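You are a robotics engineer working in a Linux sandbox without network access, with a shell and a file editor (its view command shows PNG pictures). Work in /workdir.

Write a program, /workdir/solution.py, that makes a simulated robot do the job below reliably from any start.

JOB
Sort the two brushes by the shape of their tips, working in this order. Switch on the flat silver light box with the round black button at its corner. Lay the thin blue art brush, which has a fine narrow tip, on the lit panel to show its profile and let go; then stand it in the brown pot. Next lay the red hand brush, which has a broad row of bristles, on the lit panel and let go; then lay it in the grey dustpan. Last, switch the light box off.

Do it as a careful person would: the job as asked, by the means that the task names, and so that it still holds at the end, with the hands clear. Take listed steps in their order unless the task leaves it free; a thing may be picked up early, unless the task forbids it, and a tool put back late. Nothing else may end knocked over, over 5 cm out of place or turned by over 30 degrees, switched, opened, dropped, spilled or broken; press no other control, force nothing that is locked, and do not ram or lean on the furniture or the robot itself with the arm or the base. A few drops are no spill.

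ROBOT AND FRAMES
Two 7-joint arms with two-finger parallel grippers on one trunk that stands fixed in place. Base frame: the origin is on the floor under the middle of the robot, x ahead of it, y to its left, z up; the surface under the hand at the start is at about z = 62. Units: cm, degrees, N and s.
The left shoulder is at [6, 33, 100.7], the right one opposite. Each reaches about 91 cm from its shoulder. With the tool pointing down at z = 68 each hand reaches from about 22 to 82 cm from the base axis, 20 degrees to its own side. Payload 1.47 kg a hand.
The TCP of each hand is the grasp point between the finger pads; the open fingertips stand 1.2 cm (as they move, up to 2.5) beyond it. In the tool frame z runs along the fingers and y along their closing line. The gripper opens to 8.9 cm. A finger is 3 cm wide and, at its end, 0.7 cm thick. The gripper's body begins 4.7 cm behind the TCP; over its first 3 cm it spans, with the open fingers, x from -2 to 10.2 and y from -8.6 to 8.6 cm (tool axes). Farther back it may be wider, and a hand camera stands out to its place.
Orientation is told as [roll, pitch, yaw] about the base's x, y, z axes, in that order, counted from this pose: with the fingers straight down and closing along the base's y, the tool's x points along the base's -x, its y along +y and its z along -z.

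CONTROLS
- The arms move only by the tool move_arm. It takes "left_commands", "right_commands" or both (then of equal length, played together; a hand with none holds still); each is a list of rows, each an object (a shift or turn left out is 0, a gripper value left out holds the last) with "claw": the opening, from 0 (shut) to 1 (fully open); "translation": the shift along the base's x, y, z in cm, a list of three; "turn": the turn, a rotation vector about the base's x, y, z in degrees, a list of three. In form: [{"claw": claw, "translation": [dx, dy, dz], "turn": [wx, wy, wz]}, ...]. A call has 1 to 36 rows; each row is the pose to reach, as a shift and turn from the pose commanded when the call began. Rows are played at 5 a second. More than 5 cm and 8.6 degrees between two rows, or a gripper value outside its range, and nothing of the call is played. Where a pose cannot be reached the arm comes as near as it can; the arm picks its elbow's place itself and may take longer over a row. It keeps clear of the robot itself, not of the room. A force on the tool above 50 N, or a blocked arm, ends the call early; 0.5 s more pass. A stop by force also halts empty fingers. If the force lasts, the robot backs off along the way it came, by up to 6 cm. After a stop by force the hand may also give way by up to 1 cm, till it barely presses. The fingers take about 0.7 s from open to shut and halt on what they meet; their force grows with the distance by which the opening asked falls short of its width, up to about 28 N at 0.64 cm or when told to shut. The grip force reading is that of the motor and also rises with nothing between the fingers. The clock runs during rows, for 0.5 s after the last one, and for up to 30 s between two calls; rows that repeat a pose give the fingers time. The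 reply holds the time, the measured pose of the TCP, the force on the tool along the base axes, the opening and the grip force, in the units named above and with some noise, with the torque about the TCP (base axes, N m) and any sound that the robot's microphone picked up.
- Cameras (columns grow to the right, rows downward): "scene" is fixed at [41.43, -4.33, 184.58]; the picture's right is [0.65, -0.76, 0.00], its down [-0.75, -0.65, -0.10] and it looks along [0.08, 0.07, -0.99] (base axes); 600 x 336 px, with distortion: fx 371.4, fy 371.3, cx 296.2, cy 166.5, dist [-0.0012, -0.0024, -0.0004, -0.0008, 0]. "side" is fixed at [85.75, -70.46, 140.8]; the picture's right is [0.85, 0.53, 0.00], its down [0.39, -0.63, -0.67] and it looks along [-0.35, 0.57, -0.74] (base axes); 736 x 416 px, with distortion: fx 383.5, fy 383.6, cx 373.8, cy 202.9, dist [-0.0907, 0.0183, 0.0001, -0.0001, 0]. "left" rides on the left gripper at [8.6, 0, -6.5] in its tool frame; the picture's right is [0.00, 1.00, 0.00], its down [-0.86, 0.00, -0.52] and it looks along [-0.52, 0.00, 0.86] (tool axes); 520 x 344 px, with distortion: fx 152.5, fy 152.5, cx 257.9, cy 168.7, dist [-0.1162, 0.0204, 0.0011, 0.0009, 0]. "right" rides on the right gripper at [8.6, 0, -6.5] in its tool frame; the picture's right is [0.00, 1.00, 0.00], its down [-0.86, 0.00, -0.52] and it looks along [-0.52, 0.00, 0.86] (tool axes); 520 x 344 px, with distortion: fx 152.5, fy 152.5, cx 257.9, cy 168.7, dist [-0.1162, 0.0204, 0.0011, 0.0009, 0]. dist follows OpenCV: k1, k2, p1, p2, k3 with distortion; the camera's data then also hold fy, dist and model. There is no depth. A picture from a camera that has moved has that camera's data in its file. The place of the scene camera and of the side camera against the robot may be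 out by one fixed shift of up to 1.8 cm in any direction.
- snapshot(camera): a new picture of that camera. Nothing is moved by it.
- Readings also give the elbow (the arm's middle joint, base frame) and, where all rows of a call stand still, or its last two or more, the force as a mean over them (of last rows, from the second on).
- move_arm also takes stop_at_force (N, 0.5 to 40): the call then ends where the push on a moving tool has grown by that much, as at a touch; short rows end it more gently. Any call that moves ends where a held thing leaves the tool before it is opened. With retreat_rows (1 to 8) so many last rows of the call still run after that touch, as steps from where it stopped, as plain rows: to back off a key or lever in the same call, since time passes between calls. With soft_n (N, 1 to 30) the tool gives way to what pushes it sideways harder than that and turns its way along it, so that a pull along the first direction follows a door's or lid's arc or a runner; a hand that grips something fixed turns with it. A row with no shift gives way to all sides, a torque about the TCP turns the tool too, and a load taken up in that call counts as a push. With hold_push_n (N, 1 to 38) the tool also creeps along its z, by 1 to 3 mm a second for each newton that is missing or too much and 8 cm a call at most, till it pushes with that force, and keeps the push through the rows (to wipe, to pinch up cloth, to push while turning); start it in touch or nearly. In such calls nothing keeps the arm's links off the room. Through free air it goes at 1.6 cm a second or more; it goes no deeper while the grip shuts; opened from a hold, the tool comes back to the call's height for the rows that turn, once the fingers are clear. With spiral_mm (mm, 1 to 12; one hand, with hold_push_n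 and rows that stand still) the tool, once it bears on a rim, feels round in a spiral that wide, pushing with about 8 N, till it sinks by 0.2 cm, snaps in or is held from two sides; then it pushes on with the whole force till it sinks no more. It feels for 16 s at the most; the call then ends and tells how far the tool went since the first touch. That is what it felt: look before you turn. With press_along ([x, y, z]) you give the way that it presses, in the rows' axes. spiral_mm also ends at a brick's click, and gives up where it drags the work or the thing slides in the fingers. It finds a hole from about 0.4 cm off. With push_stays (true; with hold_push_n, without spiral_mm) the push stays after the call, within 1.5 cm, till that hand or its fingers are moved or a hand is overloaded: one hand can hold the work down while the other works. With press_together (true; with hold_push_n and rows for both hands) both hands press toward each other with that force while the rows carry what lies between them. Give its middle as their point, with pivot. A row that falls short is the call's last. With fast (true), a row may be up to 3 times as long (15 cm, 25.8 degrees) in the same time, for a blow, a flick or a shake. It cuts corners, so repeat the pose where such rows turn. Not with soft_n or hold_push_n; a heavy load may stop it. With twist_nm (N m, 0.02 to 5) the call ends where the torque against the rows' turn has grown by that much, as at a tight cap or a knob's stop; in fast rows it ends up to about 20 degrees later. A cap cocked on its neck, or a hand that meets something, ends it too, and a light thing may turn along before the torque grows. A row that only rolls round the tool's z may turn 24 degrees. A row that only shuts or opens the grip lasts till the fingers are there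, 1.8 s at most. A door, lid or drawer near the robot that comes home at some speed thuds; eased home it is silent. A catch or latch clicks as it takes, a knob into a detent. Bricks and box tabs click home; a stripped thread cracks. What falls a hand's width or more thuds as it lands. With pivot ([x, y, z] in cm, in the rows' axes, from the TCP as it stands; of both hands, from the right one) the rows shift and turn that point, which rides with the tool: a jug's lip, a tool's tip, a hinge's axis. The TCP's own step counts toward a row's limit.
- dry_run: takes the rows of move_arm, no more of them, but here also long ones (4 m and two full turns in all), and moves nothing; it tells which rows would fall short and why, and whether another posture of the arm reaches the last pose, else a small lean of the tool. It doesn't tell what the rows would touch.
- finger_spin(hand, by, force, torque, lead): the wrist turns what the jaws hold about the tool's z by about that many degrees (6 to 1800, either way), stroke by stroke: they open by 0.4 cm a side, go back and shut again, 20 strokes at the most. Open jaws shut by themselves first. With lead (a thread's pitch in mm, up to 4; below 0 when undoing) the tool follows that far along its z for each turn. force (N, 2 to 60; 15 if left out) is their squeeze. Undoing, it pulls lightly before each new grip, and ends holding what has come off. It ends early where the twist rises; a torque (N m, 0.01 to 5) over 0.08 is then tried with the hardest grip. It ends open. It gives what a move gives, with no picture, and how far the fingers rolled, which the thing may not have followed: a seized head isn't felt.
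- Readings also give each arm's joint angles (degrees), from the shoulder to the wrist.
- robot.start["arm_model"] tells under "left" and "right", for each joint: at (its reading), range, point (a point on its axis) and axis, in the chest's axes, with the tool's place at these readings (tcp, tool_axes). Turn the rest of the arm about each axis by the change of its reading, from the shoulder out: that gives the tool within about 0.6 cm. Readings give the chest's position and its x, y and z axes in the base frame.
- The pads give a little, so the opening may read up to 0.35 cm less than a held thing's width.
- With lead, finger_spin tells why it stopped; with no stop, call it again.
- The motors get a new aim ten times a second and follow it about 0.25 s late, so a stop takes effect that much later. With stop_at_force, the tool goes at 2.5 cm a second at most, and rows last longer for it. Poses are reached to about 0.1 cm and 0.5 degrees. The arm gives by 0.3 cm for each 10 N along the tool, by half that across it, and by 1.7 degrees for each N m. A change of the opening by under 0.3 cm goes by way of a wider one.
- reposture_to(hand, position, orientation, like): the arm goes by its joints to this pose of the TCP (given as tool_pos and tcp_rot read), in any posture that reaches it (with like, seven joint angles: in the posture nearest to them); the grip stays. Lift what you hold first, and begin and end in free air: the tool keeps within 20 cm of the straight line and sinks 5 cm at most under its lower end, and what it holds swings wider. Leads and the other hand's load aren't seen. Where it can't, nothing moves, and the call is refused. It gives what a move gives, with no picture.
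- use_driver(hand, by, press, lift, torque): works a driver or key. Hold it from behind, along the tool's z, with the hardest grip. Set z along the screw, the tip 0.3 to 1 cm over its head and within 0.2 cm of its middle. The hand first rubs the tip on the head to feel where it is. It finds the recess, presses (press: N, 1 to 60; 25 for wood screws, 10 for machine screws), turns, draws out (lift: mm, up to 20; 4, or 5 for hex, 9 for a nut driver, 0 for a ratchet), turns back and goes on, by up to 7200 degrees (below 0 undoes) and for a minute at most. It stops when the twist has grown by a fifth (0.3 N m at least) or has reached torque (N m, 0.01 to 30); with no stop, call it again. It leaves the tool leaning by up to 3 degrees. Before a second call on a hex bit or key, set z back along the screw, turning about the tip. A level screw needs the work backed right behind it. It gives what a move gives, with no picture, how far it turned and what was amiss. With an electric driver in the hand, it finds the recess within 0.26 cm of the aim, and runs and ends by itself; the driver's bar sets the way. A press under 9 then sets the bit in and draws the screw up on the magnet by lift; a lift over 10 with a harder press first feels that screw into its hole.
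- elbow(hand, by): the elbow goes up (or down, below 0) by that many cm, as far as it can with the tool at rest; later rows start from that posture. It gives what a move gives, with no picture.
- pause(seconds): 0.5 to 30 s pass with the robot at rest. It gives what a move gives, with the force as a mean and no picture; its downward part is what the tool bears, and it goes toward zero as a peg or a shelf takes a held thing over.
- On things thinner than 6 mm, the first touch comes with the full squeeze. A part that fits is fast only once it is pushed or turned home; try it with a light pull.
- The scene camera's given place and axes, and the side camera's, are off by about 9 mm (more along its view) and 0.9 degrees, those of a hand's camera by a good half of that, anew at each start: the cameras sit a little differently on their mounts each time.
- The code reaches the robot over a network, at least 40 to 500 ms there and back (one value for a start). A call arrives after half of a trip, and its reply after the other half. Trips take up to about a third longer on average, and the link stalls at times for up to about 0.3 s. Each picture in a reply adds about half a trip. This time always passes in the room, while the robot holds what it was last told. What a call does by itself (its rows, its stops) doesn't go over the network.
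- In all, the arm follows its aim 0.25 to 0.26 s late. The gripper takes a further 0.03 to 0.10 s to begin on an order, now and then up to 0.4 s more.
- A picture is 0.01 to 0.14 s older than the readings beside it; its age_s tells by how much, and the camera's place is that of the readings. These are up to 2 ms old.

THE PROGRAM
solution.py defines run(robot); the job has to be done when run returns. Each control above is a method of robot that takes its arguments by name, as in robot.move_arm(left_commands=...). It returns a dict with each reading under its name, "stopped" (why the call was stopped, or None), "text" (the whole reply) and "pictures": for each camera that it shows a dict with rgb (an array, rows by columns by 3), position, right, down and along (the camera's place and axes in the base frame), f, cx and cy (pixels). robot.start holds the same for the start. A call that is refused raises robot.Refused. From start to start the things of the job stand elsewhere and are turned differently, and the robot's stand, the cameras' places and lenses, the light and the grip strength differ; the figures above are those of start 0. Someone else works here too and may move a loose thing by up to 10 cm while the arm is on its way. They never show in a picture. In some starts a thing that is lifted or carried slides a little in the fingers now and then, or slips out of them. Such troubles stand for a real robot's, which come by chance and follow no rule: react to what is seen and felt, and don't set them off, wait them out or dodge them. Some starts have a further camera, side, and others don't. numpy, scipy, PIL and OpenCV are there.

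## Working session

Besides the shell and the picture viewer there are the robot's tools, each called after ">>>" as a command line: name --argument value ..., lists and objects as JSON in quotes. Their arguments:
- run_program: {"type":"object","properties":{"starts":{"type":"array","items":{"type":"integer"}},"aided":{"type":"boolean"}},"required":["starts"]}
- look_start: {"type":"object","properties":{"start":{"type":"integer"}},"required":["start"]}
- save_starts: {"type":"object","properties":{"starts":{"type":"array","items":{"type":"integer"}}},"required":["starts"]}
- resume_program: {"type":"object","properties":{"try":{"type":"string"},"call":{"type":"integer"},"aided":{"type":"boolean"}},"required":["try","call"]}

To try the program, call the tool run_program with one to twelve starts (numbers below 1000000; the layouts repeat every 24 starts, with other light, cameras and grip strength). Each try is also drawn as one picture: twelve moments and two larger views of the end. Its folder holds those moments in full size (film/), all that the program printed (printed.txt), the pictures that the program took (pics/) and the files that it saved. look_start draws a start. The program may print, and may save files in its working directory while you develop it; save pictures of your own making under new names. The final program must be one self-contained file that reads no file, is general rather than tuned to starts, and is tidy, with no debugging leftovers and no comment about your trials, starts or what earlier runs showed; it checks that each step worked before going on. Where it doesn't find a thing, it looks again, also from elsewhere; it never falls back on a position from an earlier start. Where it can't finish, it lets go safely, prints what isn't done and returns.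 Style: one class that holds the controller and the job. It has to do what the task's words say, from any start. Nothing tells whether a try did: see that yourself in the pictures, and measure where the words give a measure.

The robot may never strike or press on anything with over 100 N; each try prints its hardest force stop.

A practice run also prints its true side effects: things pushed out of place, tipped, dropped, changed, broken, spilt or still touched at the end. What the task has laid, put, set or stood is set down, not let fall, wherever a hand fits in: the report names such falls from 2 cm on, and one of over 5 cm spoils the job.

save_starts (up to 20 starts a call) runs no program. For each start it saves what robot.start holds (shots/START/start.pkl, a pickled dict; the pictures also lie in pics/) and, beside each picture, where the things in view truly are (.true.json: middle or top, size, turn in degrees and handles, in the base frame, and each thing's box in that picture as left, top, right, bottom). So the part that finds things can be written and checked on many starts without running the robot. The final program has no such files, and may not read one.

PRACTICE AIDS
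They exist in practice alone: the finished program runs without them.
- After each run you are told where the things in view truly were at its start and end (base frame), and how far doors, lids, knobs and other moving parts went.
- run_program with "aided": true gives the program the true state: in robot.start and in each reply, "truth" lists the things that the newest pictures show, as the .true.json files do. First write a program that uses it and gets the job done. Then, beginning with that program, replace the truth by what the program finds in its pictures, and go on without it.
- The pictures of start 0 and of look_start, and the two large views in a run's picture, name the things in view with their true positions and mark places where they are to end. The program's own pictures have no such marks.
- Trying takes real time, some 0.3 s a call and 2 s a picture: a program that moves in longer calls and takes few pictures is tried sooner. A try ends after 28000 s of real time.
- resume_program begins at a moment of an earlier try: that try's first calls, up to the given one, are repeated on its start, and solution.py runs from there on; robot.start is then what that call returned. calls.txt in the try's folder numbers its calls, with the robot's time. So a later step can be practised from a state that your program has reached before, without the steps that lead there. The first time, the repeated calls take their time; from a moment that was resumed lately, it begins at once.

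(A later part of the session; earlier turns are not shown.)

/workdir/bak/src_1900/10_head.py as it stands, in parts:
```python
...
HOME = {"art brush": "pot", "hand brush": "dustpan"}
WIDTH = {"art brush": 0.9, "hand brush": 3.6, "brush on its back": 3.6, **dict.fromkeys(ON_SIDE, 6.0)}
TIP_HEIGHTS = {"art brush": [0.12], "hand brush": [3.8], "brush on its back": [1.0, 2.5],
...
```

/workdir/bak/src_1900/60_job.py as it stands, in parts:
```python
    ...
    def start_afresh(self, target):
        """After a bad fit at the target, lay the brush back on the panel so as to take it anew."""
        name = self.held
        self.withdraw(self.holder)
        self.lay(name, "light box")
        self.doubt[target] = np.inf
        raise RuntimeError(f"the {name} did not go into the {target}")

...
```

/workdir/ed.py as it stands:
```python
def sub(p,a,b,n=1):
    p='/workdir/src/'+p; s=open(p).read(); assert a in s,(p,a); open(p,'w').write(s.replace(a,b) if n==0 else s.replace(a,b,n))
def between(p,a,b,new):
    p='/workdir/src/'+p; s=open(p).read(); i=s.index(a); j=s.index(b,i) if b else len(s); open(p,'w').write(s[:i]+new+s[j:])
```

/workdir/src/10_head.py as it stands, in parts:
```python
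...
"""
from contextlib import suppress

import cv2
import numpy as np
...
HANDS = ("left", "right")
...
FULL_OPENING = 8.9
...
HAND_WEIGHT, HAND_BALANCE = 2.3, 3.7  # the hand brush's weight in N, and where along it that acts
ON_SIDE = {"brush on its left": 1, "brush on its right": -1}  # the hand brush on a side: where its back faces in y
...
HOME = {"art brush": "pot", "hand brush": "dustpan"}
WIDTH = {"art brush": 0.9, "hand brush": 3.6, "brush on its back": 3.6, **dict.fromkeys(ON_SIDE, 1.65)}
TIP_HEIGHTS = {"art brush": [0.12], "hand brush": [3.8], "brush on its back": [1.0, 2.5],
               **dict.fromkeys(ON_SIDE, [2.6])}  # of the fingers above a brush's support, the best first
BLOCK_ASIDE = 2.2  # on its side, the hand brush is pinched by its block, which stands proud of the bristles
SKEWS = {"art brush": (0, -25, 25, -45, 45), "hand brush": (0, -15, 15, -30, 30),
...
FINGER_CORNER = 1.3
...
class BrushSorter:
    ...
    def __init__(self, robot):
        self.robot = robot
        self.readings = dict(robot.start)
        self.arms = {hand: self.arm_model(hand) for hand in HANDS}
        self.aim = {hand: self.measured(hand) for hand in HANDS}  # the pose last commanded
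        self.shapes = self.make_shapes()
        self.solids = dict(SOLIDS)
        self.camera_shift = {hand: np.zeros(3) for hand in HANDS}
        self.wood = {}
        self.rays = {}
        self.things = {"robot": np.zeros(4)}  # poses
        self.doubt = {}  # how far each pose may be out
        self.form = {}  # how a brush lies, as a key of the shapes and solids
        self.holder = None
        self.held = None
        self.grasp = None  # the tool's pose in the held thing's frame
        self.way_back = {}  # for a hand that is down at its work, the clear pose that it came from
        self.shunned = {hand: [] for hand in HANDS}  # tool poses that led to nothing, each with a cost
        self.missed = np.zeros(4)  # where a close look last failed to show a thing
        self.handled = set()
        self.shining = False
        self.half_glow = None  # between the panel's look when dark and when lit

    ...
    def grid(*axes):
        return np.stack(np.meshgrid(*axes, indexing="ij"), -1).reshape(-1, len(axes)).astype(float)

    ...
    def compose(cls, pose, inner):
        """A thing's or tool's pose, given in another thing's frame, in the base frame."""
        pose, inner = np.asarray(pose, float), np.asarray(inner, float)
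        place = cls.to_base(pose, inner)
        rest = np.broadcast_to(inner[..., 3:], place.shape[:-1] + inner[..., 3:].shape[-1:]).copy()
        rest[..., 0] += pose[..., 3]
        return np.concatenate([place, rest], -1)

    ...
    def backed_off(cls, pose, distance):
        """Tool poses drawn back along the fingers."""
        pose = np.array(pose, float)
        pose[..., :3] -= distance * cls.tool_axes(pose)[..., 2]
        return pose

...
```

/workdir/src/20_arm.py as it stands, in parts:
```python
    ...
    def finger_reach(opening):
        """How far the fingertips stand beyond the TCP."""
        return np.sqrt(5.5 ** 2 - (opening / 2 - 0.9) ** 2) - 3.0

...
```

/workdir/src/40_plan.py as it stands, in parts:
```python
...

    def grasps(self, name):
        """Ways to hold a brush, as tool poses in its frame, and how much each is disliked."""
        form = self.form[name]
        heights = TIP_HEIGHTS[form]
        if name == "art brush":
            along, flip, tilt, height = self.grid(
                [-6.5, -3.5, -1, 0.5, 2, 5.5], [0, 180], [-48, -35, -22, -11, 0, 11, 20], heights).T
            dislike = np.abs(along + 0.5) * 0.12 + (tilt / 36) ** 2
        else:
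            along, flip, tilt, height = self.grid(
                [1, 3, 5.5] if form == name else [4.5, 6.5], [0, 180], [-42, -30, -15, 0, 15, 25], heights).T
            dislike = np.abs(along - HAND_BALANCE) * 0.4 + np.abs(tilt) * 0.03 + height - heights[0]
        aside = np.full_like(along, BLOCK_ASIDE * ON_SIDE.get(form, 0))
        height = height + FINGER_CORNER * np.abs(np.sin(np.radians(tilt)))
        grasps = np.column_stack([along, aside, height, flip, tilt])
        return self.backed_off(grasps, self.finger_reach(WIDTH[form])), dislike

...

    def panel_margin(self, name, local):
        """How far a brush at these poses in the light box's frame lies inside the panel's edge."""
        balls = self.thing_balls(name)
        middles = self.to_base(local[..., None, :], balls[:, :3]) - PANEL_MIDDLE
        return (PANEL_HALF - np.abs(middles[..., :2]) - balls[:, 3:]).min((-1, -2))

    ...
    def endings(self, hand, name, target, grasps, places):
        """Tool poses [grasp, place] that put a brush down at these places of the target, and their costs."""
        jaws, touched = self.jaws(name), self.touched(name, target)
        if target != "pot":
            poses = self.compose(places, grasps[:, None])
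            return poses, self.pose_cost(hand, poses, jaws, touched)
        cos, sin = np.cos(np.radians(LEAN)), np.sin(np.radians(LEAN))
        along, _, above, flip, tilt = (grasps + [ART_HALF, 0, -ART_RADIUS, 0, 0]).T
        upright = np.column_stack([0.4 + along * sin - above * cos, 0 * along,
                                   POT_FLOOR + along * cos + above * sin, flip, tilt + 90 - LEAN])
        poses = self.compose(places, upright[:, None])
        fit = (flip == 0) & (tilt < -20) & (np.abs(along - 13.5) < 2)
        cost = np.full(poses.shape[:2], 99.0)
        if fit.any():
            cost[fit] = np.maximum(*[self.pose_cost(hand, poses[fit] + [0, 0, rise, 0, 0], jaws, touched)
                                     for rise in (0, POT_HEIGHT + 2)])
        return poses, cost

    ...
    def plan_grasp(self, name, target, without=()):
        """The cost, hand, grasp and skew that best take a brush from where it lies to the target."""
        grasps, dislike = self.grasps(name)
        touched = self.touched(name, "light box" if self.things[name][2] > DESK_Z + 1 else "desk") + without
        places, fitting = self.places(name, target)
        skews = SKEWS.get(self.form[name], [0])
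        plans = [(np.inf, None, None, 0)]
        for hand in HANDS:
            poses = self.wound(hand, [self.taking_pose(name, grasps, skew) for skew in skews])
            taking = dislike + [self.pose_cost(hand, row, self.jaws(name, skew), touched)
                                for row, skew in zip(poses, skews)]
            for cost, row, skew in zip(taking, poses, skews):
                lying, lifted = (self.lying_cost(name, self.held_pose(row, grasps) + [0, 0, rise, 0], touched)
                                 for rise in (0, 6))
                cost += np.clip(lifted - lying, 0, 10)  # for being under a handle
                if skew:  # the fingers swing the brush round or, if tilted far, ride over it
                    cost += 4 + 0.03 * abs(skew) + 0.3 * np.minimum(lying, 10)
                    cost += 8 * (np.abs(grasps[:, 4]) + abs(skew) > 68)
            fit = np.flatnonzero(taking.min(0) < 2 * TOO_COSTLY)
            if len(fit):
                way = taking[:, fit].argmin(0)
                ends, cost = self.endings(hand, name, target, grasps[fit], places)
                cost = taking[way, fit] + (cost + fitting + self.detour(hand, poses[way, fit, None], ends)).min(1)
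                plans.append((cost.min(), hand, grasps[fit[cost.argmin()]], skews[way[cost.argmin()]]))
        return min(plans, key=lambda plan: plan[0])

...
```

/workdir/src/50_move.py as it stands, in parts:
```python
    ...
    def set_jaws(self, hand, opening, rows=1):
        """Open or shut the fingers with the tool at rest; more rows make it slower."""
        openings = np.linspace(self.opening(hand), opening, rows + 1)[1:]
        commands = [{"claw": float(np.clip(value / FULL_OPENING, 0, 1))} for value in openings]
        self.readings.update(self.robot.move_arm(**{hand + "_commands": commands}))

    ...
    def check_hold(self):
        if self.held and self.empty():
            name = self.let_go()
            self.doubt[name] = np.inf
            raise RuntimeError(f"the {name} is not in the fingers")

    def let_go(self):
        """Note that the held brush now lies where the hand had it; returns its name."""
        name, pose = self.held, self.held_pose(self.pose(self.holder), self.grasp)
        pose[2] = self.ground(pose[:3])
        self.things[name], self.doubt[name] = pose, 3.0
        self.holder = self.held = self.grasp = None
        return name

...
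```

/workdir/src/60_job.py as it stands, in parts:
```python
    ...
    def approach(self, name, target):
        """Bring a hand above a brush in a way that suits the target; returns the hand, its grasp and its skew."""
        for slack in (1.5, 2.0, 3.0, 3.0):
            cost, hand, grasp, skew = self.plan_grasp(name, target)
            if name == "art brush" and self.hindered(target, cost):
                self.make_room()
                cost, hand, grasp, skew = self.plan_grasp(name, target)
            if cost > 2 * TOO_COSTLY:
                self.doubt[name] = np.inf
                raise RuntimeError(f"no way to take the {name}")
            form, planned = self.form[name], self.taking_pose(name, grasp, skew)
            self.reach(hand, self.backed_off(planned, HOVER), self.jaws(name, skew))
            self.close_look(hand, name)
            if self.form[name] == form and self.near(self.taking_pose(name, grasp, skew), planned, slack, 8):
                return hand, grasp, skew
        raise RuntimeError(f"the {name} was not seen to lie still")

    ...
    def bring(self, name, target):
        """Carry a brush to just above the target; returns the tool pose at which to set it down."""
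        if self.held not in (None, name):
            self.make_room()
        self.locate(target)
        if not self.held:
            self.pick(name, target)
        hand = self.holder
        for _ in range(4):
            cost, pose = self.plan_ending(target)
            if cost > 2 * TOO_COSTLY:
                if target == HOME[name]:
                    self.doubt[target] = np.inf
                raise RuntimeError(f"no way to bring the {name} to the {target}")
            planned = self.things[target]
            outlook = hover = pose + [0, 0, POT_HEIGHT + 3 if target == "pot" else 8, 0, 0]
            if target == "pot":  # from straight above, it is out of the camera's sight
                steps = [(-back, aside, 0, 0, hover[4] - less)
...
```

```bash
cd /workdir; cat > e.py <<'EOF'
from ed import *
sub('10_head.py','**dict.fromkeys(ON_SIDE, 1.65)}','**dict.fromkeys(ON_SIDE, 6.0)}')
sub('10_head.py','**dict.fromkeys(ON_SIDE, [2.6])}','**dict.fromkeys(ON_SIDE, [0.7])}')
sub('10_head.py','BLOCK_ASIDE = 2.2  # on its side, the hand brush is pinched by its block, which stands proud of the bristles',
 'PINCH_ASIDE, PINCH_HEIGHT, PINCH_WIDTH = 2.2, 2.6, 1.65  # of the hand brush\'s block alone, when it lies on a side')
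between('40_plan.py','    def grasps(self, name):','    def panel_margin','''    def grasps(self, name, pinch=False):
        """Ways to hold a brush, as tool poses in its frame, and how much each is disliked.

        A pinch is for a hand brush on its side with no room for the fingers round its whole head.
        """
        form = self.form[name]
        heights = [PINCH_HEIGHT] if pinch else TIP_HEIGHTS[form]
        if name == "art brush":
            along, flip, tilt, height = self.grid(
                [-6.5, -3.5, -1, 0.5, 2, 5.5], [0, 180], [-48, -35, -22, -11, 0, 11, 20], heights).T
            dislike = np.abs(along + 0.5) * 0.12 + (tilt / 36) ** 2
        else:
            along, flip, tilt, height = self.grid(
                [1, 3, 5.5] if form == name else [4.5, 6.5], [0, 180], [-42, -30, -15, 0, 15, 25], heights).T
            dislike = np.abs(along - HAND_BALANCE) * 0.4 + np.abs(tilt) * 0.03 + height - heights[0]
            dislike += pinch * (5 + 0.05 * np.abs(tilt))
        aside = np.full_like(along, PINCH_ASIDE * ON_SIDE[form] if pinch else 0)
        height = height + FINGER_CORNER * np.abs(np.sin(np.radians(tilt)))
        grasps = np.column_stack([along, aside, height, flip, tilt])
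        return self.backed_off(grasps, self.finger_reach(self.width(name, grasps))), dislike

    def width(self, name, grasp):
        """How wide a brush is between the fingers, for a grasp or several of one kind."""
        return PINCH_WIDTH if np.abs(grasp[..., 1]).max() > 1 else WIDTH[self.form[name]]

    def jaws(self, name, grasp, skew=0):
        return min(1.2 * self.width(name, grasp) + 2.0 + 0.06 * abs(skew), FULL_OPENING)

    def taking_pose(self, name, grasp, skew):
        """The tool pose for a grasp. Fingers set askew turn the brush into line as they shut."""
        reach = self.finger_reach(self.width(name, grasp))
        tips = self.backed_off(grasp, -reach) + [0, 0, 0, skew, 0]
        return self.compose(self.things[name], self.backed_off(tips, reach))

''')
sub('40_plan.py','jaws, touched = self.jaws(name), self','jaws, touched = self.jaws(name, grasps), self')
sub('40_plan.py','''target."""
        grasps, dislike = self.grasps(name)
        touched = self.touched(name, "light box" if''','''target."""
        touched = self.touched(name, "light box" if''')
sub('40_plan.py','''        plans = [(np.inf, None, None, 0)]
        for hand in HANDS:
''','''        plans = [(np.inf, None, None, 0)]
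        for hand, pinch in product(HANDS, (False, True) if self.form[name] in ON_SIDE else (False,)):
            grasps, dislike = self.grasps(name, pinch)
''')
sub('40_plan.py','self.jaws(name, skew), touched)','self.jaws(name, grasps, skew), touched)')
sub('10_head.py','from contextlib import suppress\n','from contextlib import suppress\nfrom itertools import product\n')
sub('60_job.py','self.jaws(name, skew))','self.jaws(name, grasp, skew))')
sub('60_job.py','''        hand = self.holder
        self.set_jaws(hand, self.jaws(self.let_go()), 3)
''','''        hand, opening = self.holder, self.jaws(self.held, self.grasp)
        self.let_go()
        self.set_jaws(hand, opening, 3)
''')
sub('50_move.py','''            name = self.let_go()
            self.doubt[name] = np.inf
''','''            name = self.held
            self.let_go()
            self.doubt[name] = np.inf
''')
sub('50_move.py','''had it; returns its name."""''','''had it."""''')
sub('50_move.py','''self.grasp = None
        return name
''','''self.grasp = None
''')
EOF
PYTHONPATH=. python3 e.py; grep -n "jaws(\|let_go" src/*.py fz.py debug_tail.py; awk 'length>120' src/*.py; ./build.sh slips2; cat fz.py fz.sh
```

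```text
src/40_plan.py:84:    def jaws(self, name, grasp, skew=0):
src/40_plan.py:153:        jaws, touched = self.jaws(name, grasps), self.touched(name, target)
src/40_plan.py:191:            taking = dislike + [self.pose_cost(hand, row, self.jaws(name, grasps, skew), touched)
src/50_move.py:56:    def set_jaws(self, hand, opening, rows=1):
src/50_move.py:69:            self.let_go()
src/50_move.py:73:    def let_go(self):
src/60_job.py:181:            self.reach(hand, self.backed_off(planned, HOVER), self.jaws(name, grasp, skew))
src/60_job.py:197:        self.set_jaws(hand, 0, 2)
src/60_job.py:268:        hand, opening = self.holder, self.jaws(self.held, self.grasp)
src/60_job.py:269:        self.let_go()
src/60_job.py:270:        self.set_jaws(hand, opening, 3)
fz.py:93:    def set_jaws(B,h,opening,rows=1):
debug_tail.py:105:        B.aim[hand] = P[-1, :3], B.tool_axes(P[-1]); B.set_jaws(hand, 0)
1611 solution.py
# kinematic fuzzing of the whole job: fz.py first last [level]
import sys,time,pickle,copy,io,contextlib,numpy as np
from rp import M
from scipy.spatial.transform import Rotation
L=pickle.load(open('layouts.pkl','rb'))
import glob,os
if not os.path.exists('starts.pkl'):
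    STARTS=[[] for _ in range(24)]; seen=set()
    for f in glob.glob('shots/*/start.pkl')+glob.glob('runs/*/record.pkl'):
        n=int(f.split('/')[1].split('start')[-1])
        if n in seen: continue
        st=pickle.load(open(f,'rb')); st=st.get('start',st); seen.add(n); STARTS[n%24].append({k:v for k,v in st.items() if k not in('pictures','truth')})
    pickle.dump(STARTS,open('starts.pkl','wb'))
STARTS=pickle.load(open('starts.pkl','rb'))
class Rob:
    class Refused(Exception): pass
    def __init__(s,st): s.start=st
    def elbow(s,hand,by):
        B=s.B; q=B.joints(hand); lo,hi=B.arms[hand]['range'].T; z0=None; B.count['elbow']+=1; B.calls+=1
        for _ in range(150):
            tcp,tool,pts,ax=B.chain(hand,q[None]); J=np.concatenate([np.cross(ax[0],tcp[0]-pts[0]),30*ax[0]],1).T
            n=np.linalg.svd(J)[2][-1]; z=pts[0,3,2]; z0=z if z0 is None else z0
            dz=(np.cross(ax[0,:3],pts[0,3]-pts[0,:3])[:,2]*n[:3]).sum()
            if abs(dz)<0.8 or z-z0>by: break
            new=q+np.sign(dz)*n*2
            if (new<lo+5).any() or (new>hi-5).any(): break
            q=B.follow(hand,new,B.pose(hand)[None,None])[0][0,-1]; B.check(hand,q[None])
        B.readings[hand+'_joint angles']=q; return {}
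    def reposture_to(s,hand,position,orientation,like):
        B=s.B; B.count['repo']+=1; B.calls+=1; pose=np.array([*position,orientation[2],-orientation[1]])
        q=B.follow(hand,np.array(like),np.repeat(pose[None,None],4,1))[0][0,-1]
        path=np.linspace(B.joints(hand),q,20); tcp=B.chain(hand,path)[0]; a,b=tcp[0],tcp[-1]
        t=np.clip((tcp-a)@(b-a)/max((b-a)@(b-a),1e-6),0,1); dev=np.linalg.norm(tcp-a-t[:,None]*(b-a),axis=1).max()
        pass
        B.check(hand,path); B.put(hand,q); return {}
class F(M.BrushSorter):
    def __init__(B,seed,level):
        things,st=L[seed%24]; S=STARTS[seed%24]; st=S[seed//24%len(S)]; things=dict(things); things['desk']=M.BrushSorter.compose(things['light box'],[1.2,-2.2,0,0]); B.wall=(99,); r=Rob(st); r.B=B; super().__init__(r); B.rng=np.random.default_rng(seed); B.level=level
        B.T=copy.deepcopy(things); B.TF={n:n for n in M.MOVABLE}; B.lit=False; B.inhand=None; B.log=[]; B.calls=0; B.maxsw=0
        import collections; B.count=collections.Counter(); B.moves=level; B.drops=level>1; B.readings['stopped']=None; B.bad=set()
    def put(B,h,q):
        tcp,tool,_,_=B.chain(h,q[None]); e=Rotation.from_matrix(tool[0]@M.TOOL_DOWN).as_euler('xyz',degrees=True)
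        B.readings.update({h+'_joint angles':q,h+'_tool_pos':tcp[0].tolist(),h+'_tcp_rot':e.tolist()}); B.aim[h]=B.measured(h)
        if tcp[0,2]<80: B.maxsw=max(B.maxsw,abs(q[2]))
    def check(B,h,q):
        lo,hi=B.arms[h]['range'].T
        import traceback; why='<'.join(f.name for f in traceback.extract_stack()[::-1][1:7] if f.name not in('send','glide','persist','run','reach','one'))
        over=np.maximum(lo-q,q-hi).max(0)
        if over.max()>1.5: B.bad.add(f'limit{1+over.argmax()} {h[0]} by {over.max():.0f} {why}@{B.calls}')
        if 'desk' not in B.things: return
        balls=B.arm_balls(h,q,B.hand_balls(B.opening(h)))
        g=(57.5-B.to_local(B.T['desk'],balls[...,:3])[...,1]-balls[...,3]).min(1)
        if g[0]>g.min() and g.min()<B.wall[0]: B.wall=(g.min(),why,q[g.argmin(),:3].round())
        for n in ('robot','lamp','pot','dustpan'):
            if n in B.things and (c:=B.crowding(balls,[m for m in B.things if m!=n])).max()>12:
                k=B.crowding(balls[c.argmax()][:,None],[m for m in B.things if m!=n]).argmax(); B.bad.add(f'hit {n} {h[0]} {c.max():.0f} ball{k} {balls[c.argmax(),k].round()} q{q[c.argmax()].round()} {why}@{B.calls}')
        o=B.present_balls(M.HANDS[h=='left']); d=np.linalg.norm(balls[:,1:,None,:3]-o[1:,:3],axis=3)-balls[:,1:,None,3]-o[1:,3]
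        if d.min()<0: B.bad.add(f'arms@{B.calls} {d.min():.1f} {h[0]} {why} {B.pose(h).round()} {B.pose(M.HANDS[h=="left"]).round()} balls {np.unravel_index(d.argmin(),d.shape)}')
    def send(B,h,poses,opening=None,**o):
        B.calls+=1; drop=B.inhand and B.holder==h and B.drops and not o and B.rng.random()<0.12
        whole=poses
        if drop: poses=poses[:1+B.rng.integers(len(poses))]
        q=B.follow(h,B.joints(h),np.repeat(poses,2,0)[None])[0][0]; B.check(h,q[1::2]); lo,hi=B.arms[h]['range'].T; B.put(h,np.clip(q[-1],lo,hi))
        if opening is not None: B.readings[h+'_width']=opening
        if drop:
            n=B.inhand; form=B.TF[n] if n=='art brush' else B.rng.choice(M.FORMS[n]); p=B.pose(h)
            if B.jolt(n,np.array([p[0],p[1],62,p[3]]),0,6,180,form): B.inhand=None; B.drops=B.rng.random()<0.3; B.readings[h+'_width']=0; B.log.append(f'DROP {B.T[n].round()} {form}')
            elif len(whole)>len(poses): return B.send(h,whole[len(poses):],opening)
        B.check_hold()
        if o and B.moves and B.rng.random()<0.2 and not B.inhand:
            n=min(('art brush','hand brush'),key=lambda n:np.linalg.norm(B.T[n][:2]-poses[-1,:2]))
            if np.linalg.norm(B.T[n][:2]-poses[-1,:2])<9 and B.jolt(n,B.T[n],5,10,35,B.TF[n]): B.moves-=1; B.log.append(f'MOVE {n[:3]} {B.T[n].round()}')
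        if not o and B.moves and B.inhand and B.rng.random()<0.05:
            n=M.HOME[B.inhand]
            if np.linalg.norm(B.T[n][:2]-poses[-1,:2])>18 and B.jolt(n,B.T[n],5,10,35,n): B.moves-=1; B.log.append(f'MOVE {n[:3]} {B.T[n].round()}')
        if o and np.linalg.norm(poses[-1,:2]-B.to_base(B.T['light box'],M.BUTTON)[:2])<1.2 and B.opening(h)<0.2: B.lit=not B.lit
        return 'touch' if o else None
    def jolt(B,name,base,r0,r1,turn,form):
        rng=B.rng; keep=B.things,B.form,B.held; B.things,B.form,B.held={**B.T,'robot':np.zeros(4)},{**B.TF,name:form},None
        try:
            for _ in range(60):
                p=base+[*(rng.uniform(r0,r1)*B.heading(rng.uniform(0,360)))[:2],0,rng.uniform(-turn,turn)]; p[2]=B.ground(p[:3])
                if name in ('pot','dustpan'):
                    pts=B.to_base(p,np.array([[0,0,0]] if name=='pot' else [[-17,0,0],[17,12,0],[17,-12,0],[-4,12,0],[-4,-12,0],[6,12,0]])); balls=np.column_stack([pts+[0,0,1],np.full(len(pts),4 if name=='pot' else 0.5)])
                    if p[2]>63: continue
                else: balls=B.thing_balls(name); balls[:,:3]=B.to_base(p,balls[:,:3])
                on=p[2]>63
                if not B.on_desk(balls[:,:3],0).all() or on and (B.ground(balls[:,:3])<63).mean()>0.3: continue
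                if B.crowding(balls[None],(name,'light box') if on else (name,))[0]<4: B.T[name]=p; B.TF[name]=form; return True
        finally: B.things,B.form,B.held=keep
    def creep(B,h,goal,force):
        goal=np.array(goal,float); goal[2]+=0.6*bool(B.held); return super().creep(h,goal,force)
    def set_jaws(B,h,opening,rows=1):
        B.calls+=1
        if opening==0:
            p=B.pose(h); tip=B.backed_off(p,-2.5)
            for n in ('art brush','hand brush'):
                l=B.to_local(B.T[n],tip[:3])
                if abs(l[1])<3 and abs(l[0])<10 and B.TF[n]!='standing brush':
                    B.inhand=n; opening=M.WIDTH[B.TF[n]]
        elif B.inhand:
            n=B.inhand; B.inhand=None; B.T[n]=B.things[n].copy()
            if n=='art brush' and np.linalg.norm(B.pose(h)[:2]-B.T['pot'][:2])<5: B.T[n]=B.T['pot'].copy(); B.TF[n]='standing brush'
            elif B.T[n][2]>63 and B.lit: B.count['shown '+n]+=1
        B.readings[h+'_width']=opening
    def snapshot(B,c): B.calls+=1; return c
    def calibrate(B,*a): pass
    def make_view(B,c,p): return {'camera':c,'origin':np.array([41,-4,184.]) if c=='scene' else B.measured(c)[0]+B.measured(c)[1]@[8.6,0,-6.5]}
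    def fit_desk(B,v): return B.T['desk']+[B.rng.normal(),B.rng.normal()*1.3-0.5,0,B.rng.normal()*0.6]
    def find_lamp(B,v): B.things['lamp']=B.T['lamp']; B.solids['lamp']=(5.0,[(0,0,1,0,0,9,8)]); return True
    def spot(B,v,name,form,reach,least):
        T=B.T[name]
        if form!=B.TF.get(name,name) or reach and np.linalg.norm(T[:2]-B.things[name][:2])>reach or name==B.inhand: return None
        if v['camera']!='scene' and np.linalg.norm(T[:2]-v['origin'][:2])>45: return None
        return T+B.rng.normal(size=4)*[.25,.25,0,.8],0.9,1.0
    def match(B,v,form,middle,r,least=0.5): return np.append(B.to_base(B.T['light box'],M.BUTTON),0),1,1
    def panel_has_moved(B,v): return False
    def glow(B,v): return 0.8+0.9*B.lit
    def between_fingers(B,h,n): B.calls+=1; return B.near(B.T[n],B.things[n],2.5,10)
    def out_of_balance(B,h): return False
def one(seed,level,verbose=False):
    B=F(seed,level); t=time.time()
    class W:
        def write(s,x):
            if x.strip() and x!='Setback:': B.log.append(f'#{B.calls} '+x.strip().replace('the ','').replace(' is not between fingers',' gone').replace(' is not in fingers',' lost'))
    with contextlib.redirect_stdout(W()): B.run()
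    ok=B.TF['art brush']=='standing brush' and np.linalg.norm(B.T['hand brush'][:2]-B.T['dustpan'][:2])<13 and not B.lit and B.count['shown art brush'] and B.count['shown hand brush'] and not B.inhand
    import itertools
    log=[k+(f' x{n}' if (n:=len(list(g)))>1 else '') for k,g in itertools.groupby(B.log)]
    print(seed,'ok' if ok else 'FAIL',f'wall {B.wall[0]:.1f} {B.wall[1:] if B.wall[0]<4 else ""} calls {B.calls} sw {B.maxsw:.0f} el {B.count["elbow"]} re {B.count["repo"]}/{B.count["refused"]}',sorted(B.bad) or '','; '.join(log[:-1] if ok else log),f'{time.time()-t:.0f}s',flush=True)
    return B
if __name__=='__main__':
    for seed in range(int(sys.argv[1]),int(sys.argv[2])):
        if not os.environ.get('TIGHT') or seed%24 in (2,6,12,14,16,17,18,20): one(seed,int(sys.argv[3]))
#!/bin/bash
# fz.sh first count level
export OMP_NUM_THREADS=1 OPENBLAS_NUM_THREADS=1; cd /workdir; h=$(($1+$2/2))
python3 fz.py $1 $h $3 > f1.txt 2>&1 & python3 fz.py $h $(($1+$2)) $3 > f2.txt 2>&1; wait
cat f1.txt f2.txt > f.txt; echo "ok $(grep -c '^[0-9]* ok' f.txt) of $(wc -l < f.txt); wall: $(grep -o "wall [-0-9.]*" f.txt | cut -c6- | sort -n | head -20 | tr "\n" " ") swivel: $(grep -o "sw [0-9]*" f.txt | cut -c4- | sort -n | tail -8 | tr "\n" " ")"
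grep "FAIL\|\['\|short\|no clear\|no way\|Error\|well within\|wall [-0-3]\.\|still" f.txt | sed 's/  */ /g; s/\.\]/]/g; s/\. / /g; s/art brush/A/g; s/hand brush/H/g' | cut -c1-${W:-300}
```

>>> run_program --starts '[22,46,9,33,4,19,5,20,21,32,28,43]' --aided true

```text
start 22: the program ran to its end; ended at 392 s after 144 calls; force stops 0; side effects: none; picture: runs/048_start22/film.png
truly, at the start (base frame, cm): light box power button middle [63.0, -11.5, 64.2], slid to -0.0 (shut 0.0, open 0.2); art brush middle [44.6, 10.5, 62.5], turned 84.0 degrees; light box top top [77.9, 5.0, 64.2], turned -90.0 degrees; brush water pot middle [52.5, 38.0, 66.2], turned -135.0 degrees; hand brush middle [51.5, -18.8, 65.9], turned -102.0 degrees; dustpan middle [81.9, -33.8, 65.2], turned -173.0 degrees; cotton rag middle [43.4, -71.4, 80.3], its own corners [[31.5, -60.3, 80.3], [32.0, -81.9, 80.4], [53.9, -81.6, 80.3], [53.5, -60.1, 80.5]], 100% lying open
truly, at the end (base frame, cm): light box power button middle [63.0, -11.5, 64.2], slid to -0.0 (shut 0.0, open 0.2); art brush middle [52.0, 41.7, 71.8], turned 96.0 degrees; light box top top [77.9, 5.0, 64.2], turned -90.0 degrees; brush water pot middle [52.5, 38.0, 66.2], turned -135.0 degrees; hand brush middle [74.1, -33.2, 64.1], turned -41.0 degrees; dustpan middle [81.9, -33.8, 65.2], turned -173.0 degrees
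truly, parts that move: light box power button slides from 0 (shut) to 2 (open) mm: -0 at the start, -0 to 1.4 on the way, -0 at the end; top plan chest drawer slides from 0 (shut) to 613 (open) mm: 0 at the start, 0 to 0 on the way, 0 at the end; second plan chest drawer slides from 0 (shut) to 613 (open) mm: 0 at the start, 0 to 0 on the way, 0 at the end; third plan chest drawer slides from 0 (shut) to 613 (open) mm: 0 at the start, 0 to 0 on the way, 0 at the end; desk lamp switch slides from 0 (shut) to 2 (open) mm: -0 at the start, -0 to -0 on the way, -0 at the end

start 46: the program ran to its end; ended at 323 s after 123 calls; force stops 0; side effects: none; picture: runs/048_start46/film.png
truly, at the start (base frame, cm): light box power button middle [63.0, -11.5, 64.2], slid to -0.0 (shut 0.0, open 0.2); art brush middle [44.6, 10.5, 62.5], turned 84.0 degrees; light box top top [77.9, 5.0, 64.2], turned -90.0 degrees; brush water pot middle [52.5, 38.0, 66.2], turned -135.0 degrees; hand brush middle [51.5, -18.8, 65.9], turned -102.0 degrees; dustpan middle [81.9, -33.8, 65.2], turned -173.0 degrees; light box middle [77.0, 5.0, 63.1], turned -90.0 degrees
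truly, at the end (base frame, cm): light box power button middle [63.0, -11.5, 64.2], slid to -0.0 (shut 0.0, open 0.2); art brush middle [52.1, 41.7, 71.8], turned 96.0 degrees; light box top top [77.9, 5.0, 64.2], turned -90.0 degrees; brush water pot middle [52.5, 38.0, 66.2], turned -135.0 degrees; hand brush middle [73.7, -38.0, 64.2], turned 67.0 degrees; dustpan middle [81.9, -33.8, 65.2], turned -173.0 degrees
truly, parts that move: light box power button slides from 0 (shut) to 2 (open) mm: -0 at the start, -0 to 1.3 on the way, -0 at the end; top plan chest drawer slides from 0 (shut) to 613 (open) mm: 0 at the start, 0 to 0 on the way, 0 at the end; second plan chest drawer slides from 0 (shut) to 613 (open) mm: 0 at the start, 0 to 0 on the way, 0 at the end; third plan chest drawer slides from 0 (shut) to 613 (open) mm: 0 at the start, 0 to 0 on the way, 0 at the end; desk lamp switch slides from 0 (shut) to 2 (open) mm: -0 at the start, -0 to -0 on the way, -0 at the end

start 9: the program ran to its end; ended at 448 s after 162 calls; force stops 0; side effects: none; picture: runs/048_start9/film.png
truly, at the start (base frame, cm): light box power button middle [58.0, -6.5, 64.2], slid to -0.0 (shut 0.0, open 0.2); art brush middle [37.5, 4.2, 62.5], turned 90.0 degrees; light box top top [72.9, 10.0, 64.2], turned -90.0 degrees; brush water pot middle [50.9, 49.8, 66.2], turned 131.0 degrees; hand brush middle [46.0, 3.1, 65.9], turned -90.0 degrees; dustpan middle [81.6, -30.4, 65.2], turned 162.0 degrees; paper blending stump middle [66.0, 43.0, 62.7], turned -90.0 degrees; light box middle [72.0, 10.0, 63.1], turned -90.0 degrees; desk lamp middle [80.5, 40.0, 84.8], turned -65.0 degrees; top plan chest drawer middle [65.5, 7.0, 53.2], slid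 to 0.0 (shut 0.0, open 61.3)
truly, at the end (base frame, cm): light box power button middle [58.0, -6.5, 64.2], slid to -0.0 (shut 0.0, open 0.2); art brush middle [51.5, 53.5, 71.8], turned 79.0 degrees; light box top top [72.9, 10.0, 64.2], turned -90.0 degrees; brush water pot middle [50.9, 49.8, 66.2], turned 131.0 degrees; hand brush middle [72.8, -31.3, 64.2], turned 42.0 degrees; dustpan middle [81.6, -30.4, 65.2], turned 162.0 degrees; cotton rag middle [38.5, -66.4, 80.3], its own corners [[26.5, -55.3, 80.3], [27.0, -76.9, 80.4], [48.9, -76.6, 80.3], [48.5, -55.1, 80.5]], 100% lying open
truly, parts that move: light box power button slides from 0 (shut) to 2 (open) mm: -0 at the start, -0 to 1.4 on the way, -0 at the end; top plan chest drawer slides from 0 (shut) to 613 (open) mm: 0 at the start, 0 to 0 on the way, 0 at the end; second plan chest drawer slides from 0 (shut) to 613 (open) mm: 0 at the start, 0 to 0 on the way, 0 at the end; third plan chest drawer slides from 0 (shut) to 613 (open) mm: 0 at the start, 0 to 0 on the way, 0 at the end; fourth plan chest drawer slides from 0 (shut) to 613 (open) mm: 0 at the start, 0 to 0 on the way, 0 at the end; desk lamp switch slides from 0 (shut) to 2 (open) mm: -0 at the start, -0 to -0 on the way, -0 at the end

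start 33: the program ran to its end; ended at 295 s after 117 calls; force stops 0; side effects: none; picture: runs/048_start33/film.png
truly, at the start (base frame, cm): light box power button middle [58.0, -6.5, 64.2], slid to -0.0 (shut 0.0, open 0.2); art brush middle [37.5, 4.2, 62.5], turned 90.0 degrees; light box top top [72.9, 10.0, 64.2], turned -90.0 degrees; brush water pot middle [50.9, 49.8, 66.2], turned 131.0 degrees; hand brush middle [46.0, 3.1, 65.9], turned -90.0 degrees; dustpan middle [81.6, -30.4, 65.2], turned 162.0 degrees; light box middle [72.0, 10.0, 63.1], turned -90.0 degrees; paper blending stump middle [66.0, 43.0, 62.7], turned -90.0 degrees; top plan chest drawer middle [65.5, 7.0, 53.2], slid to 0.0 (shut 0.0, open 61.3)
truly, at the end (base frame, cm): light box power button middle [58.0, -6.5, 64.2], slid to -0.0 (shut 0.0, open 0.2); art brush middle [51.6, 53.5, 71.8], turned 79.0 degrees; light box top top [72.9, 10.0, 64.2], turned -90.0 degrees; brush water pot middle [50.9, 49.8, 66.2], turned 131.0 degrees; hand brush middle [72.2, -27.3, 65.6], turned -58.0 degrees; dustpan middle [81.6, -30.4, 65.2], turned 162.0 degrees
truly, parts that move: light box power button slides from 0 (shut) to 2 (open) mm: -0 at the start, -0 to 1.5 on the way, -0 at the end; top plan chest drawer slides from 0 (shut) to 613 (open) mm: 0 at the start, 0 to 0 on the way, 0 at the end; second plan chest drawer slides from 0 (shut) to 613 (open) mm: 0 at the start, 0 to 0 on the way, 0 at the end; third plan chest drawer slides from 0 (shut) to 613 (open) mm: 0 at the start, 0 to 0 on the way, 0 at the end; fourth plan chest drawer slides from 0 (shut) to 613 (open) mm: 0 at the start, 0 to 0 on the way, 0 at the end; desk lamp switch slides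 from 0 (shut) to 2 (open) mm: -0 at the start, -0 to -0 on the way, -0 at the end

start 4: the program ran to its end; ended at 277 s after 110 calls; force stops 0; side effects: none; picture: runs/048_start4/film.png
truly, at the start (base frame, cm): art brush middle [47.8, 23.1, 62.5], turned -43.0 degrees; light box top top [77.9, 5.0, 64.2], turned -90.0 degrees; brush water pot middle [53.7, 37.9, 66.2], turned -107.0 degrees; hand brush middle [51.0, -1.9, 65.9], turned -90.0 degrees; dustpan middle [57.0, -34.6, 65.2], turned 16.0 degrees
truly, at the end (base frame, cm): art brush middle [53.1, 41.6, 71.8], turned 99.0 degrees; light box top top [77.9, 5.0, 64.2], turned -90.0 degrees; brush water pot middle [53.7, 37.9, 66.2], turned -107.0 degrees; hand brush middle [60.6, -28.9, 66.3], turned -95.0 degrees; dustpan middle [57.0, -34.6, 65.2], turned 16.0 degrees
truly, parts that move: top plan chest drawer slides from 0 (shut) to 613 (open) mm: 0 at the start, 0 to 0 on the way, 0 at the end; second plan chest drawer slides from 0 (shut) to 613 (open) mm: 0 at the start, 0 to 0 on the way, 0 at the end; light box power button slides from 0 (shut) to 2 (open) mm: -0 at the start, -0 to 1.4 on the way, -0 at the end; third plan chest drawer slides from 0 (shut) to 613 (open) mm: 0 at the start, 0 to 0 on the way, 0 at the end; desk lamp switch slides from 0 (shut) to 2 (open) mm: -0 at the start, -0 to -0 on the way, -0 at the end

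start 19: the program ran to its end; ended at 702 s after 239 calls; force stops 0; side effects: none; picture: runs/048_start19/film.png
truly, at the start (base frame, cm): light box power button middle [58.0, -11.5, 64.2], slid to -0.0 (shut 0.0, open 0.2); art brush middle [38.4, 9.2, 62.5], turned -85.0 degrees; light box top top [72.9, 5.0, 64.2], turned -90.0 degrees; brush water pot middle [52.1, 45.0, 66.2], turned 29.0 degrees; hand brush middle [46.0, -1.9, 65.9], turned -90.0 degrees; dustpan middle [78.8, -34.6, 65.2], turned 166.0 degrees; light box middle [72.0, 5.0, 63.1], turned -90.0 degrees; paper blending stump middle [66.0, 38.0, 62.7], turned -90.0 degrees; desk lamp middle [80.5, 35.0, 84.8], turned -65.0 degrees; top plan chest drawer middle [65.5, 2.0, 53.2], slid to 0.0 (shut 0.0, open 61.3)
truly, at the end (base frame, cm): light box power button middle [58.0, -11.5, 64.2], slid to -0.0 (shut 0.0, open 0.2); art brush middle [53.1, 48.6, 71.9], turned 70.0 degrees; light box top top [72.9, 5.0, 64.2], turned -90.0 degrees; brush water pot middle [52.1, 45.0, 66.2], turned 29.0 degrees; hand brush middle [71.6, -29.2, 64.2], turned -72.0 degrees; dustpan middle [78.9, -34.5, 65.2], turned 166.0 degrees
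truly, parts that move: light box power button slides from 0 (shut) to 2 (open) mm: -0 at the start, -0 to 1.4 on the way, -0 at the end; top plan chest drawer slides from 0 (shut) to 613 (open) mm: 0 at the start, 0 to 0 on the way, 0 at the end; second plan chest drawer slides from 0 (shut) to 613 (open) mm: 0 at the start, 0 to 0 on the way, 0 at the end; third plan chest drawer slides from 0 (shut) to 613 (open) mm: 0 at the start, 0 to 0 on the way, 0 at the end; desk lamp switch slides from 0 (shut) to 2 (open) mm: -0 at the start, -0 to -0 on the way, -0 at the end

start 5: the program ran to its end; ended at 309 s after 116 calls; force stops 0; side effects: none; picture: runs/048_start5/film.png
truly, at the start (base frame, cm): light box power button middle [58.0, -6.5, 64.2], slid to -0.0 (shut 0.0, open 0.2); art brush middle [39.4, 19.4, 62.5], turned -84.0 degrees; light box top top [72.9, 10.0, 64.2], turned -90.0 degrees; brush water pot middle [42.5, 41.5, 66.2], turned -96.0 degrees; hand brush middle [45.9, -12.1, 65.9], turned 112.0 degrees; dustpan middle [76.8, -31.7, 65.2], turned 174.0 degrees; light box middle [72.0, 10.0, 63.1], turned -90.0 degrees
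truly, at the end (base frame, cm): light box power button middle [58.0, -6.5, 64.2], slid to -0.0 (shut 0.0, open 0.2); art brush middle [43.1, 45.2, 71.8], turned 83.0 degrees; light box top top [72.9, 10.0, 64.2], turned -90.0 degrees; brush water pot middle [42.5, 41.5, 66.2], turned -96.0 degrees; hand brush middle [68.5, -29.0, 64.1], turned -56.0 degrees; dustpan middle [76.7, -31.7, 65.2], turned 174.0 degrees; cotton rag middle [38.5, -66.4, 80.3], its own corners [[26.5, -55.3, 80.3], [27.0, -76.9, 80.4], [48.9, -76.6, 80.3], [48.5, -55.1, 80.5]], 100% lying open
truly, parts that move: light box power button slides from 0 (shut) to 2 (open) mm: -0 at the start, -0 to 1.4 on the way, -0 at the end; top plan chest drawer slides from 0 (shut) to 613 (open) mm: 0 at the start, 0 to 0 on the way, 0 at the end; second plan chest drawer slides from 0 (shut) to 613 (open) mm: 0 at the start, 0 to 0 on the way, 0 at the end; third plan chest drawer slides from 0 (shut) to 613 (open) mm: 0 at the start, 0 to 0 on the way, 0 at the end; desk lamp switch slides from 0 (shut) to 2 (open) mm: -0 at the start, -0 to -0 on the way, -0 at the end; fourth plan chest drawer slides from 0 (shut) to 613 (open) mm: 0 at the start, 0 to 0 on the way, 0 at the end

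start 20: the program ran to its end; ended at 614 s after 233 calls; force stops 0; side effects: none; picture: runs/048_start20/film.png
truly, at the start (base frame, cm): light box power button middle [58.0, -16.5, 64.2], slid to -0.0 (shut 0.0, open 0.2); art brush middle [43.0, 15.0, 62.5], turned -90.0 degrees; light box top top [72.9, 0.0, 64.2], turned -90.0 degrees; brush water pot middle [54.1, 36.9, 66.2], turned 6.0 degrees; hand brush middle [49.7, -1.3, 65.9], turned -102.0 degrees; dustpan middle [55.1, -41.4, 65.2], turned -8.0 degrees; paper blending stump middle [66.0, 33.0, 62.7], turned -90.0 degrees; light box middle [72.0, 0.0, 63.1], turned -90.0 degrees; desk lamp middle [80.5, 30.0, 84.8], turned -65.0 degrees
truly, at the end (base frame, cm): light box power button middle [58.0, -16.5, 64.2], slid to -0.0 (shut 0.0, open 0.2); art brush middle [56.1, 40.1, 71.8], turned 59.0 degrees; light box top top [72.9, 0.0, 64.2], turned -90.0 degrees; brush water pot middle [54.1, 36.9, 66.2], turned 6.0 degrees; hand brush middle [70.8, -24.3, 66.9], turned -106.0 degrees; dustpan middle [55.1, -41.4, 65.2], turned -8.0 degrees
truly, parts that move: light box power button slides from 0 (shut) to 2 (open) mm: -0 at the start, -0 to 1.4 on the way, -0 at the end; top plan chest drawer slides from 0 (shut) to 613 (open) mm: 0 at the start, 0 to 0 on the way, 0 at the end; second plan chest drawer slides from 0 (shut) to 613 (open) mm: 0 at the start, 0 to 0 on the way, 0 at the end; third plan chest drawer slides from 0 (shut) to 613 (open) mm: 0 at the start, 0 to 0 on the way, 0 at the end; desk lamp switch slides from 0 (shut) to 2 (open) mm: -0 at the start, -0 to -0 on the way, -0 at the end

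start 21: the program ran to its end; ended at 296 s after 113 calls; force stops 0; side effects: none; picture: runs/048_start21/film.png
truly, at the start (base frame, cm): light box power button middle [53.0, -11.5, 64.2], slid to -0.0 (shut 0.0, open 0.2); art brush middle [38.0, 20.0, 62.5], turned -90.0 degrees; light box top top [67.9, 5.0, 64.2], turned -90.0 degrees; brush water pot middle [43.1, 45.0, 66.2], turned 151.0 degrees; hand brush middle [46.9, 12.7, 65.9], turned -93.0 degrees; dustpan middle [49.6, -37.4, 65.2], turned 179.0 degrees; paper blending stump middle [61.0, 38.0, 62.7], turned -90.0 degrees; desk lamp middle [75.5, 35.0, 84.8], turned -65.0 degrees; light box middle [67.0, 5.0, 63.1], turned -90.0 degrees; top plan chest drawer middle [60.5, 2.0, 53.2], slid to 0.0 (shut 0.0, open 61.3)
truly, at the end (base frame, cm): light box power button middle [53.0, -11.5, 64.2], slid to -0.0 (shut 0.0, open 0.2); art brush middle [43.9, 48.6, 71.8], turned 77.0 degrees; light box top top [67.9, 5.0, 64.2], turned -90.0 degrees; brush water pot middle [43.1, 45.0, 66.2], turned 151.0 degrees; hand brush middle [41.9, -33.6, 64.2], turned -60.0 degrees; dustpan middle [49.6, -37.4, 65.2], turned 179.0 degrees
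truly, parts that move: light box power button slides from 0 (shut) to 2 (open) mm: -0 at the start, -0 to 1.3 on the way, -0 at the end; top plan chest drawer slides from 0 (shut) to 613 (open) mm: 0 at the start, 0 to 0 on the way, 0 at the end; second plan chest drawer slides from 0 (shut) to 613 (open) mm: 0 at the start, 0 to 0 on the way, 0 at the end; third plan chest drawer slides from 0 (shut) to 613 (open) mm: 0 at the start, 0 to 0 on the way, 0 at the end; fourth plan chest drawer slides from 0 (shut) to 613 (open) mm: 0 at the start, 0 to 0 on the way, 0 at the end; desk lamp switch slides from 0 (shut) to 2 (open) mm: -0 at the start, -0 to -0 on the way, -0 at the end

start 32: the program ran to its end; ended at 424 s after 162 calls; force stops 0; side effects: dustpan was pushed out of place; picture: runs/048_start32/film.png
truly, at the start (base frame, cm): light box power button middle [63.0, -6.5, 64.2], slid to -0.0 (shut 0.0, open 0.2); art brush middle [48.5, 20.3, 62.5], turned -52.0 degrees; light box top top [77.9, 10.0, 64.2], turned -90.0 degrees; brush water pot middle [59.4, 37.4, 66.2], turned -174.0 degrees; hand brush middle [48.1, -6.8, 65.9], turned -92.0 degrees; dustpan middle [71.5, -26.9, 65.2], turned -174.0 degrees; light box middle [77.0, 10.0, 63.1], turned -90.0 degrees
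truly, at the end (base frame, cm): light box power button middle [63.0, -6.5, 64.2], slid to -0.0 (shut 0.0, open 0.2); art brush middle [62.7, 35.8, 71.9], turned -25.0 degrees; light box top top [77.9, 10.0, 64.2], turned -90.0 degrees; brush water pot middle [59.4, 37.4, 66.2], turned -174.0 degrees; hand brush middle [66.5, -38.8, 65.6], turned -40.0 degrees; dustpan middle [74.6, -41.7, 65.2], turned 179.0 degrees; fixative sprayer middle [21.0, -63.0, 91.2], turned 60.0 degrees; cotton rag middle [43.5, -66.4, 80.3], its own corners [[31.5, -55.3, 80.3], [32.0, -76.9, 80.4], [53.9, -76.6, 80.3], [53.5, -55.1, 80.5]], 100% lying open
truly, parts that move: light box power button slides from 0 (shut) to 2 (open) mm: -0 at the start, -0 to 1.3 on the way, -0 at the end; top plan chest drawer slides from 0 (shut) to 613 (open) mm: 0 at the start, 0 to 0 on the way, 0 at the end; second plan chest drawer slides from 0 (shut) to 613 (open) mm: 0 at the start, 0 to 0 on the way, 0 at the end; third plan chest drawer slides from 0 (shut) to 613 (open) mm: 0 at the start, 0 to 0 on the way, 0 at the end; desk lamp switch slides from 0 (shut) to 2 (open) mm: -0 at the start, -0 to -0 on the way, -0 at the end

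start 28: the program ran to its end; ended at 517 s after 183 calls; force stops 0; side effects: none; picture: runs/048_start28/film.png
truly, at the start (base frame, cm): light box power button middle [63.0, -11.5, 64.2], slid to -0.0 (shut 0.0, open 0.2); art brush middle [47.8, 23.1, 62.5], turned -43.0 degrees; light box top top [77.9, 5.0, 64.2], turned -90.0 degrees; brush water pot middle [53.7, 37.9, 66.2], turned -107.0 degrees; hand brush middle [51.0, -1.9, 65.9], turned -90.0 degrees; dustpan middle [57.0, -34.6, 65.2], turned 16.0 degrees; paper blending stump middle [71.0, 38.0, 62.7], turned -90.0 degrees
truly, at the end (base frame, cm): light box power button middle [63.0, -11.5, 64.2], slid to -0.0 (shut 0.0, open 0.2); art brush middle [54.8, 41.5, 71.8], turned 74.0 degrees; light box top top [77.9, 5.0, 64.2], turned -90.0 degrees; brush water pot middle [53.7, 37.9, 66.2], turned -107.0 degrees; hand brush middle [74.3, -18.3, 64.9], turned -145.0 degrees; dustpan middle [57.0, -34.6, 65.2], turned 16.0 degrees
truly, parts that move: light box power button slides from 0 (shut) to 2 (open) mm: -0 at the start, -0 to 1.4 on the way, -0 at the end; top plan chest drawer slides from 0 (shut) to 613 (open) mm: 0 at the start, 0 to 0 on the way, 0 at the end; second plan chest drawer slides from 0 (shut) to 613 (open) mm: 0 at the start, 0 to 0 on the way, 0 at the end; third plan chest drawer slides from 0 (shut) to 613 (open) mm: 0 at the start, 0 to 0 on the way, 0 at the end; desk lamp switch slides from 0 (shut) to 2 (open) mm: -0 at the start, -0 to -0 on the way, -0 at the end

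start 43: the program ran to its end; ended at 342 s after 133 calls; force stops 0; side effects: none; picture: runs/048_start43/film.png
truly, at the start (base frame, cm): light box power button middle [58.0, -11.5, 64.2], slid to -0.0 (shut 0.0, open 0.2); art brush middle [38.4, 9.2, 62.5], turned -85.0 degrees; light box top top [72.9, 5.0, 64.2], turned -90.0 degrees; brush water pot middle [52.1, 45.0, 66.2], turned 29.0 degrees; hand brush middle [46.0, -1.9, 65.9], turned -90.0 degrees; dustpan middle [78.8, -34.6, 65.2], turned 166.0 degrees; light box middle [72.0, 5.0, 63.1], turned -90.0 degrees; paper blending stump middle [66.0, 38.0, 62.7], turned -90.0 degrees
truly, at the end (base frame, cm): light box power button middle [58.0, -11.5, 64.2], slid to -0.0 (shut 0.0, open 0.2); art brush middle [52.5, 48.7, 71.8], turned 83.0 degrees; light box top top [72.9, 5.0, 64.2], turned -90.0 degrees; brush water pot middle [52.1, 45.0, 66.2], turned 29.0 degrees; hand brush middle [70.3, -35.8, 64.2], turned 46.0 degrees; dustpan middle [78.9, -34.5, 65.2], turned 166.0 degrees
truly, parts that move: light box power button slides from 0 (shut) to 2 (open) mm: -0 at the start, -0 to 1.4 on the way, -0 at the end; top plan chest drawer slides from 0 (shut) to 613 (open) mm: 0 at the start, 0 to 0 on the way, 0 at the end; second plan chest drawer slides from 0 (shut) to 613 (open) mm: 0 at the start, 0 to 0 on the way, 0 at the end; third plan chest drawer slides from 0 (shut) to 613 (open) mm: 0 at the start, 0 to 0 on the way, 0 at the end; fourth plan chest drawer slides from 0 (shut) to 613 (open) mm: 0 at the start, 0 to 0 on the way, 0 at the end; desk lamp switch slides from 0 (shut) to 2 (open) mm: -0 at the start, -0 to -0 on the way, -0 at the end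; fixative sprayer trigger turns from 0 (shut) to 20 (open) degrees: -0 at the start, -0 to -0 on the way, -0 at the end
```

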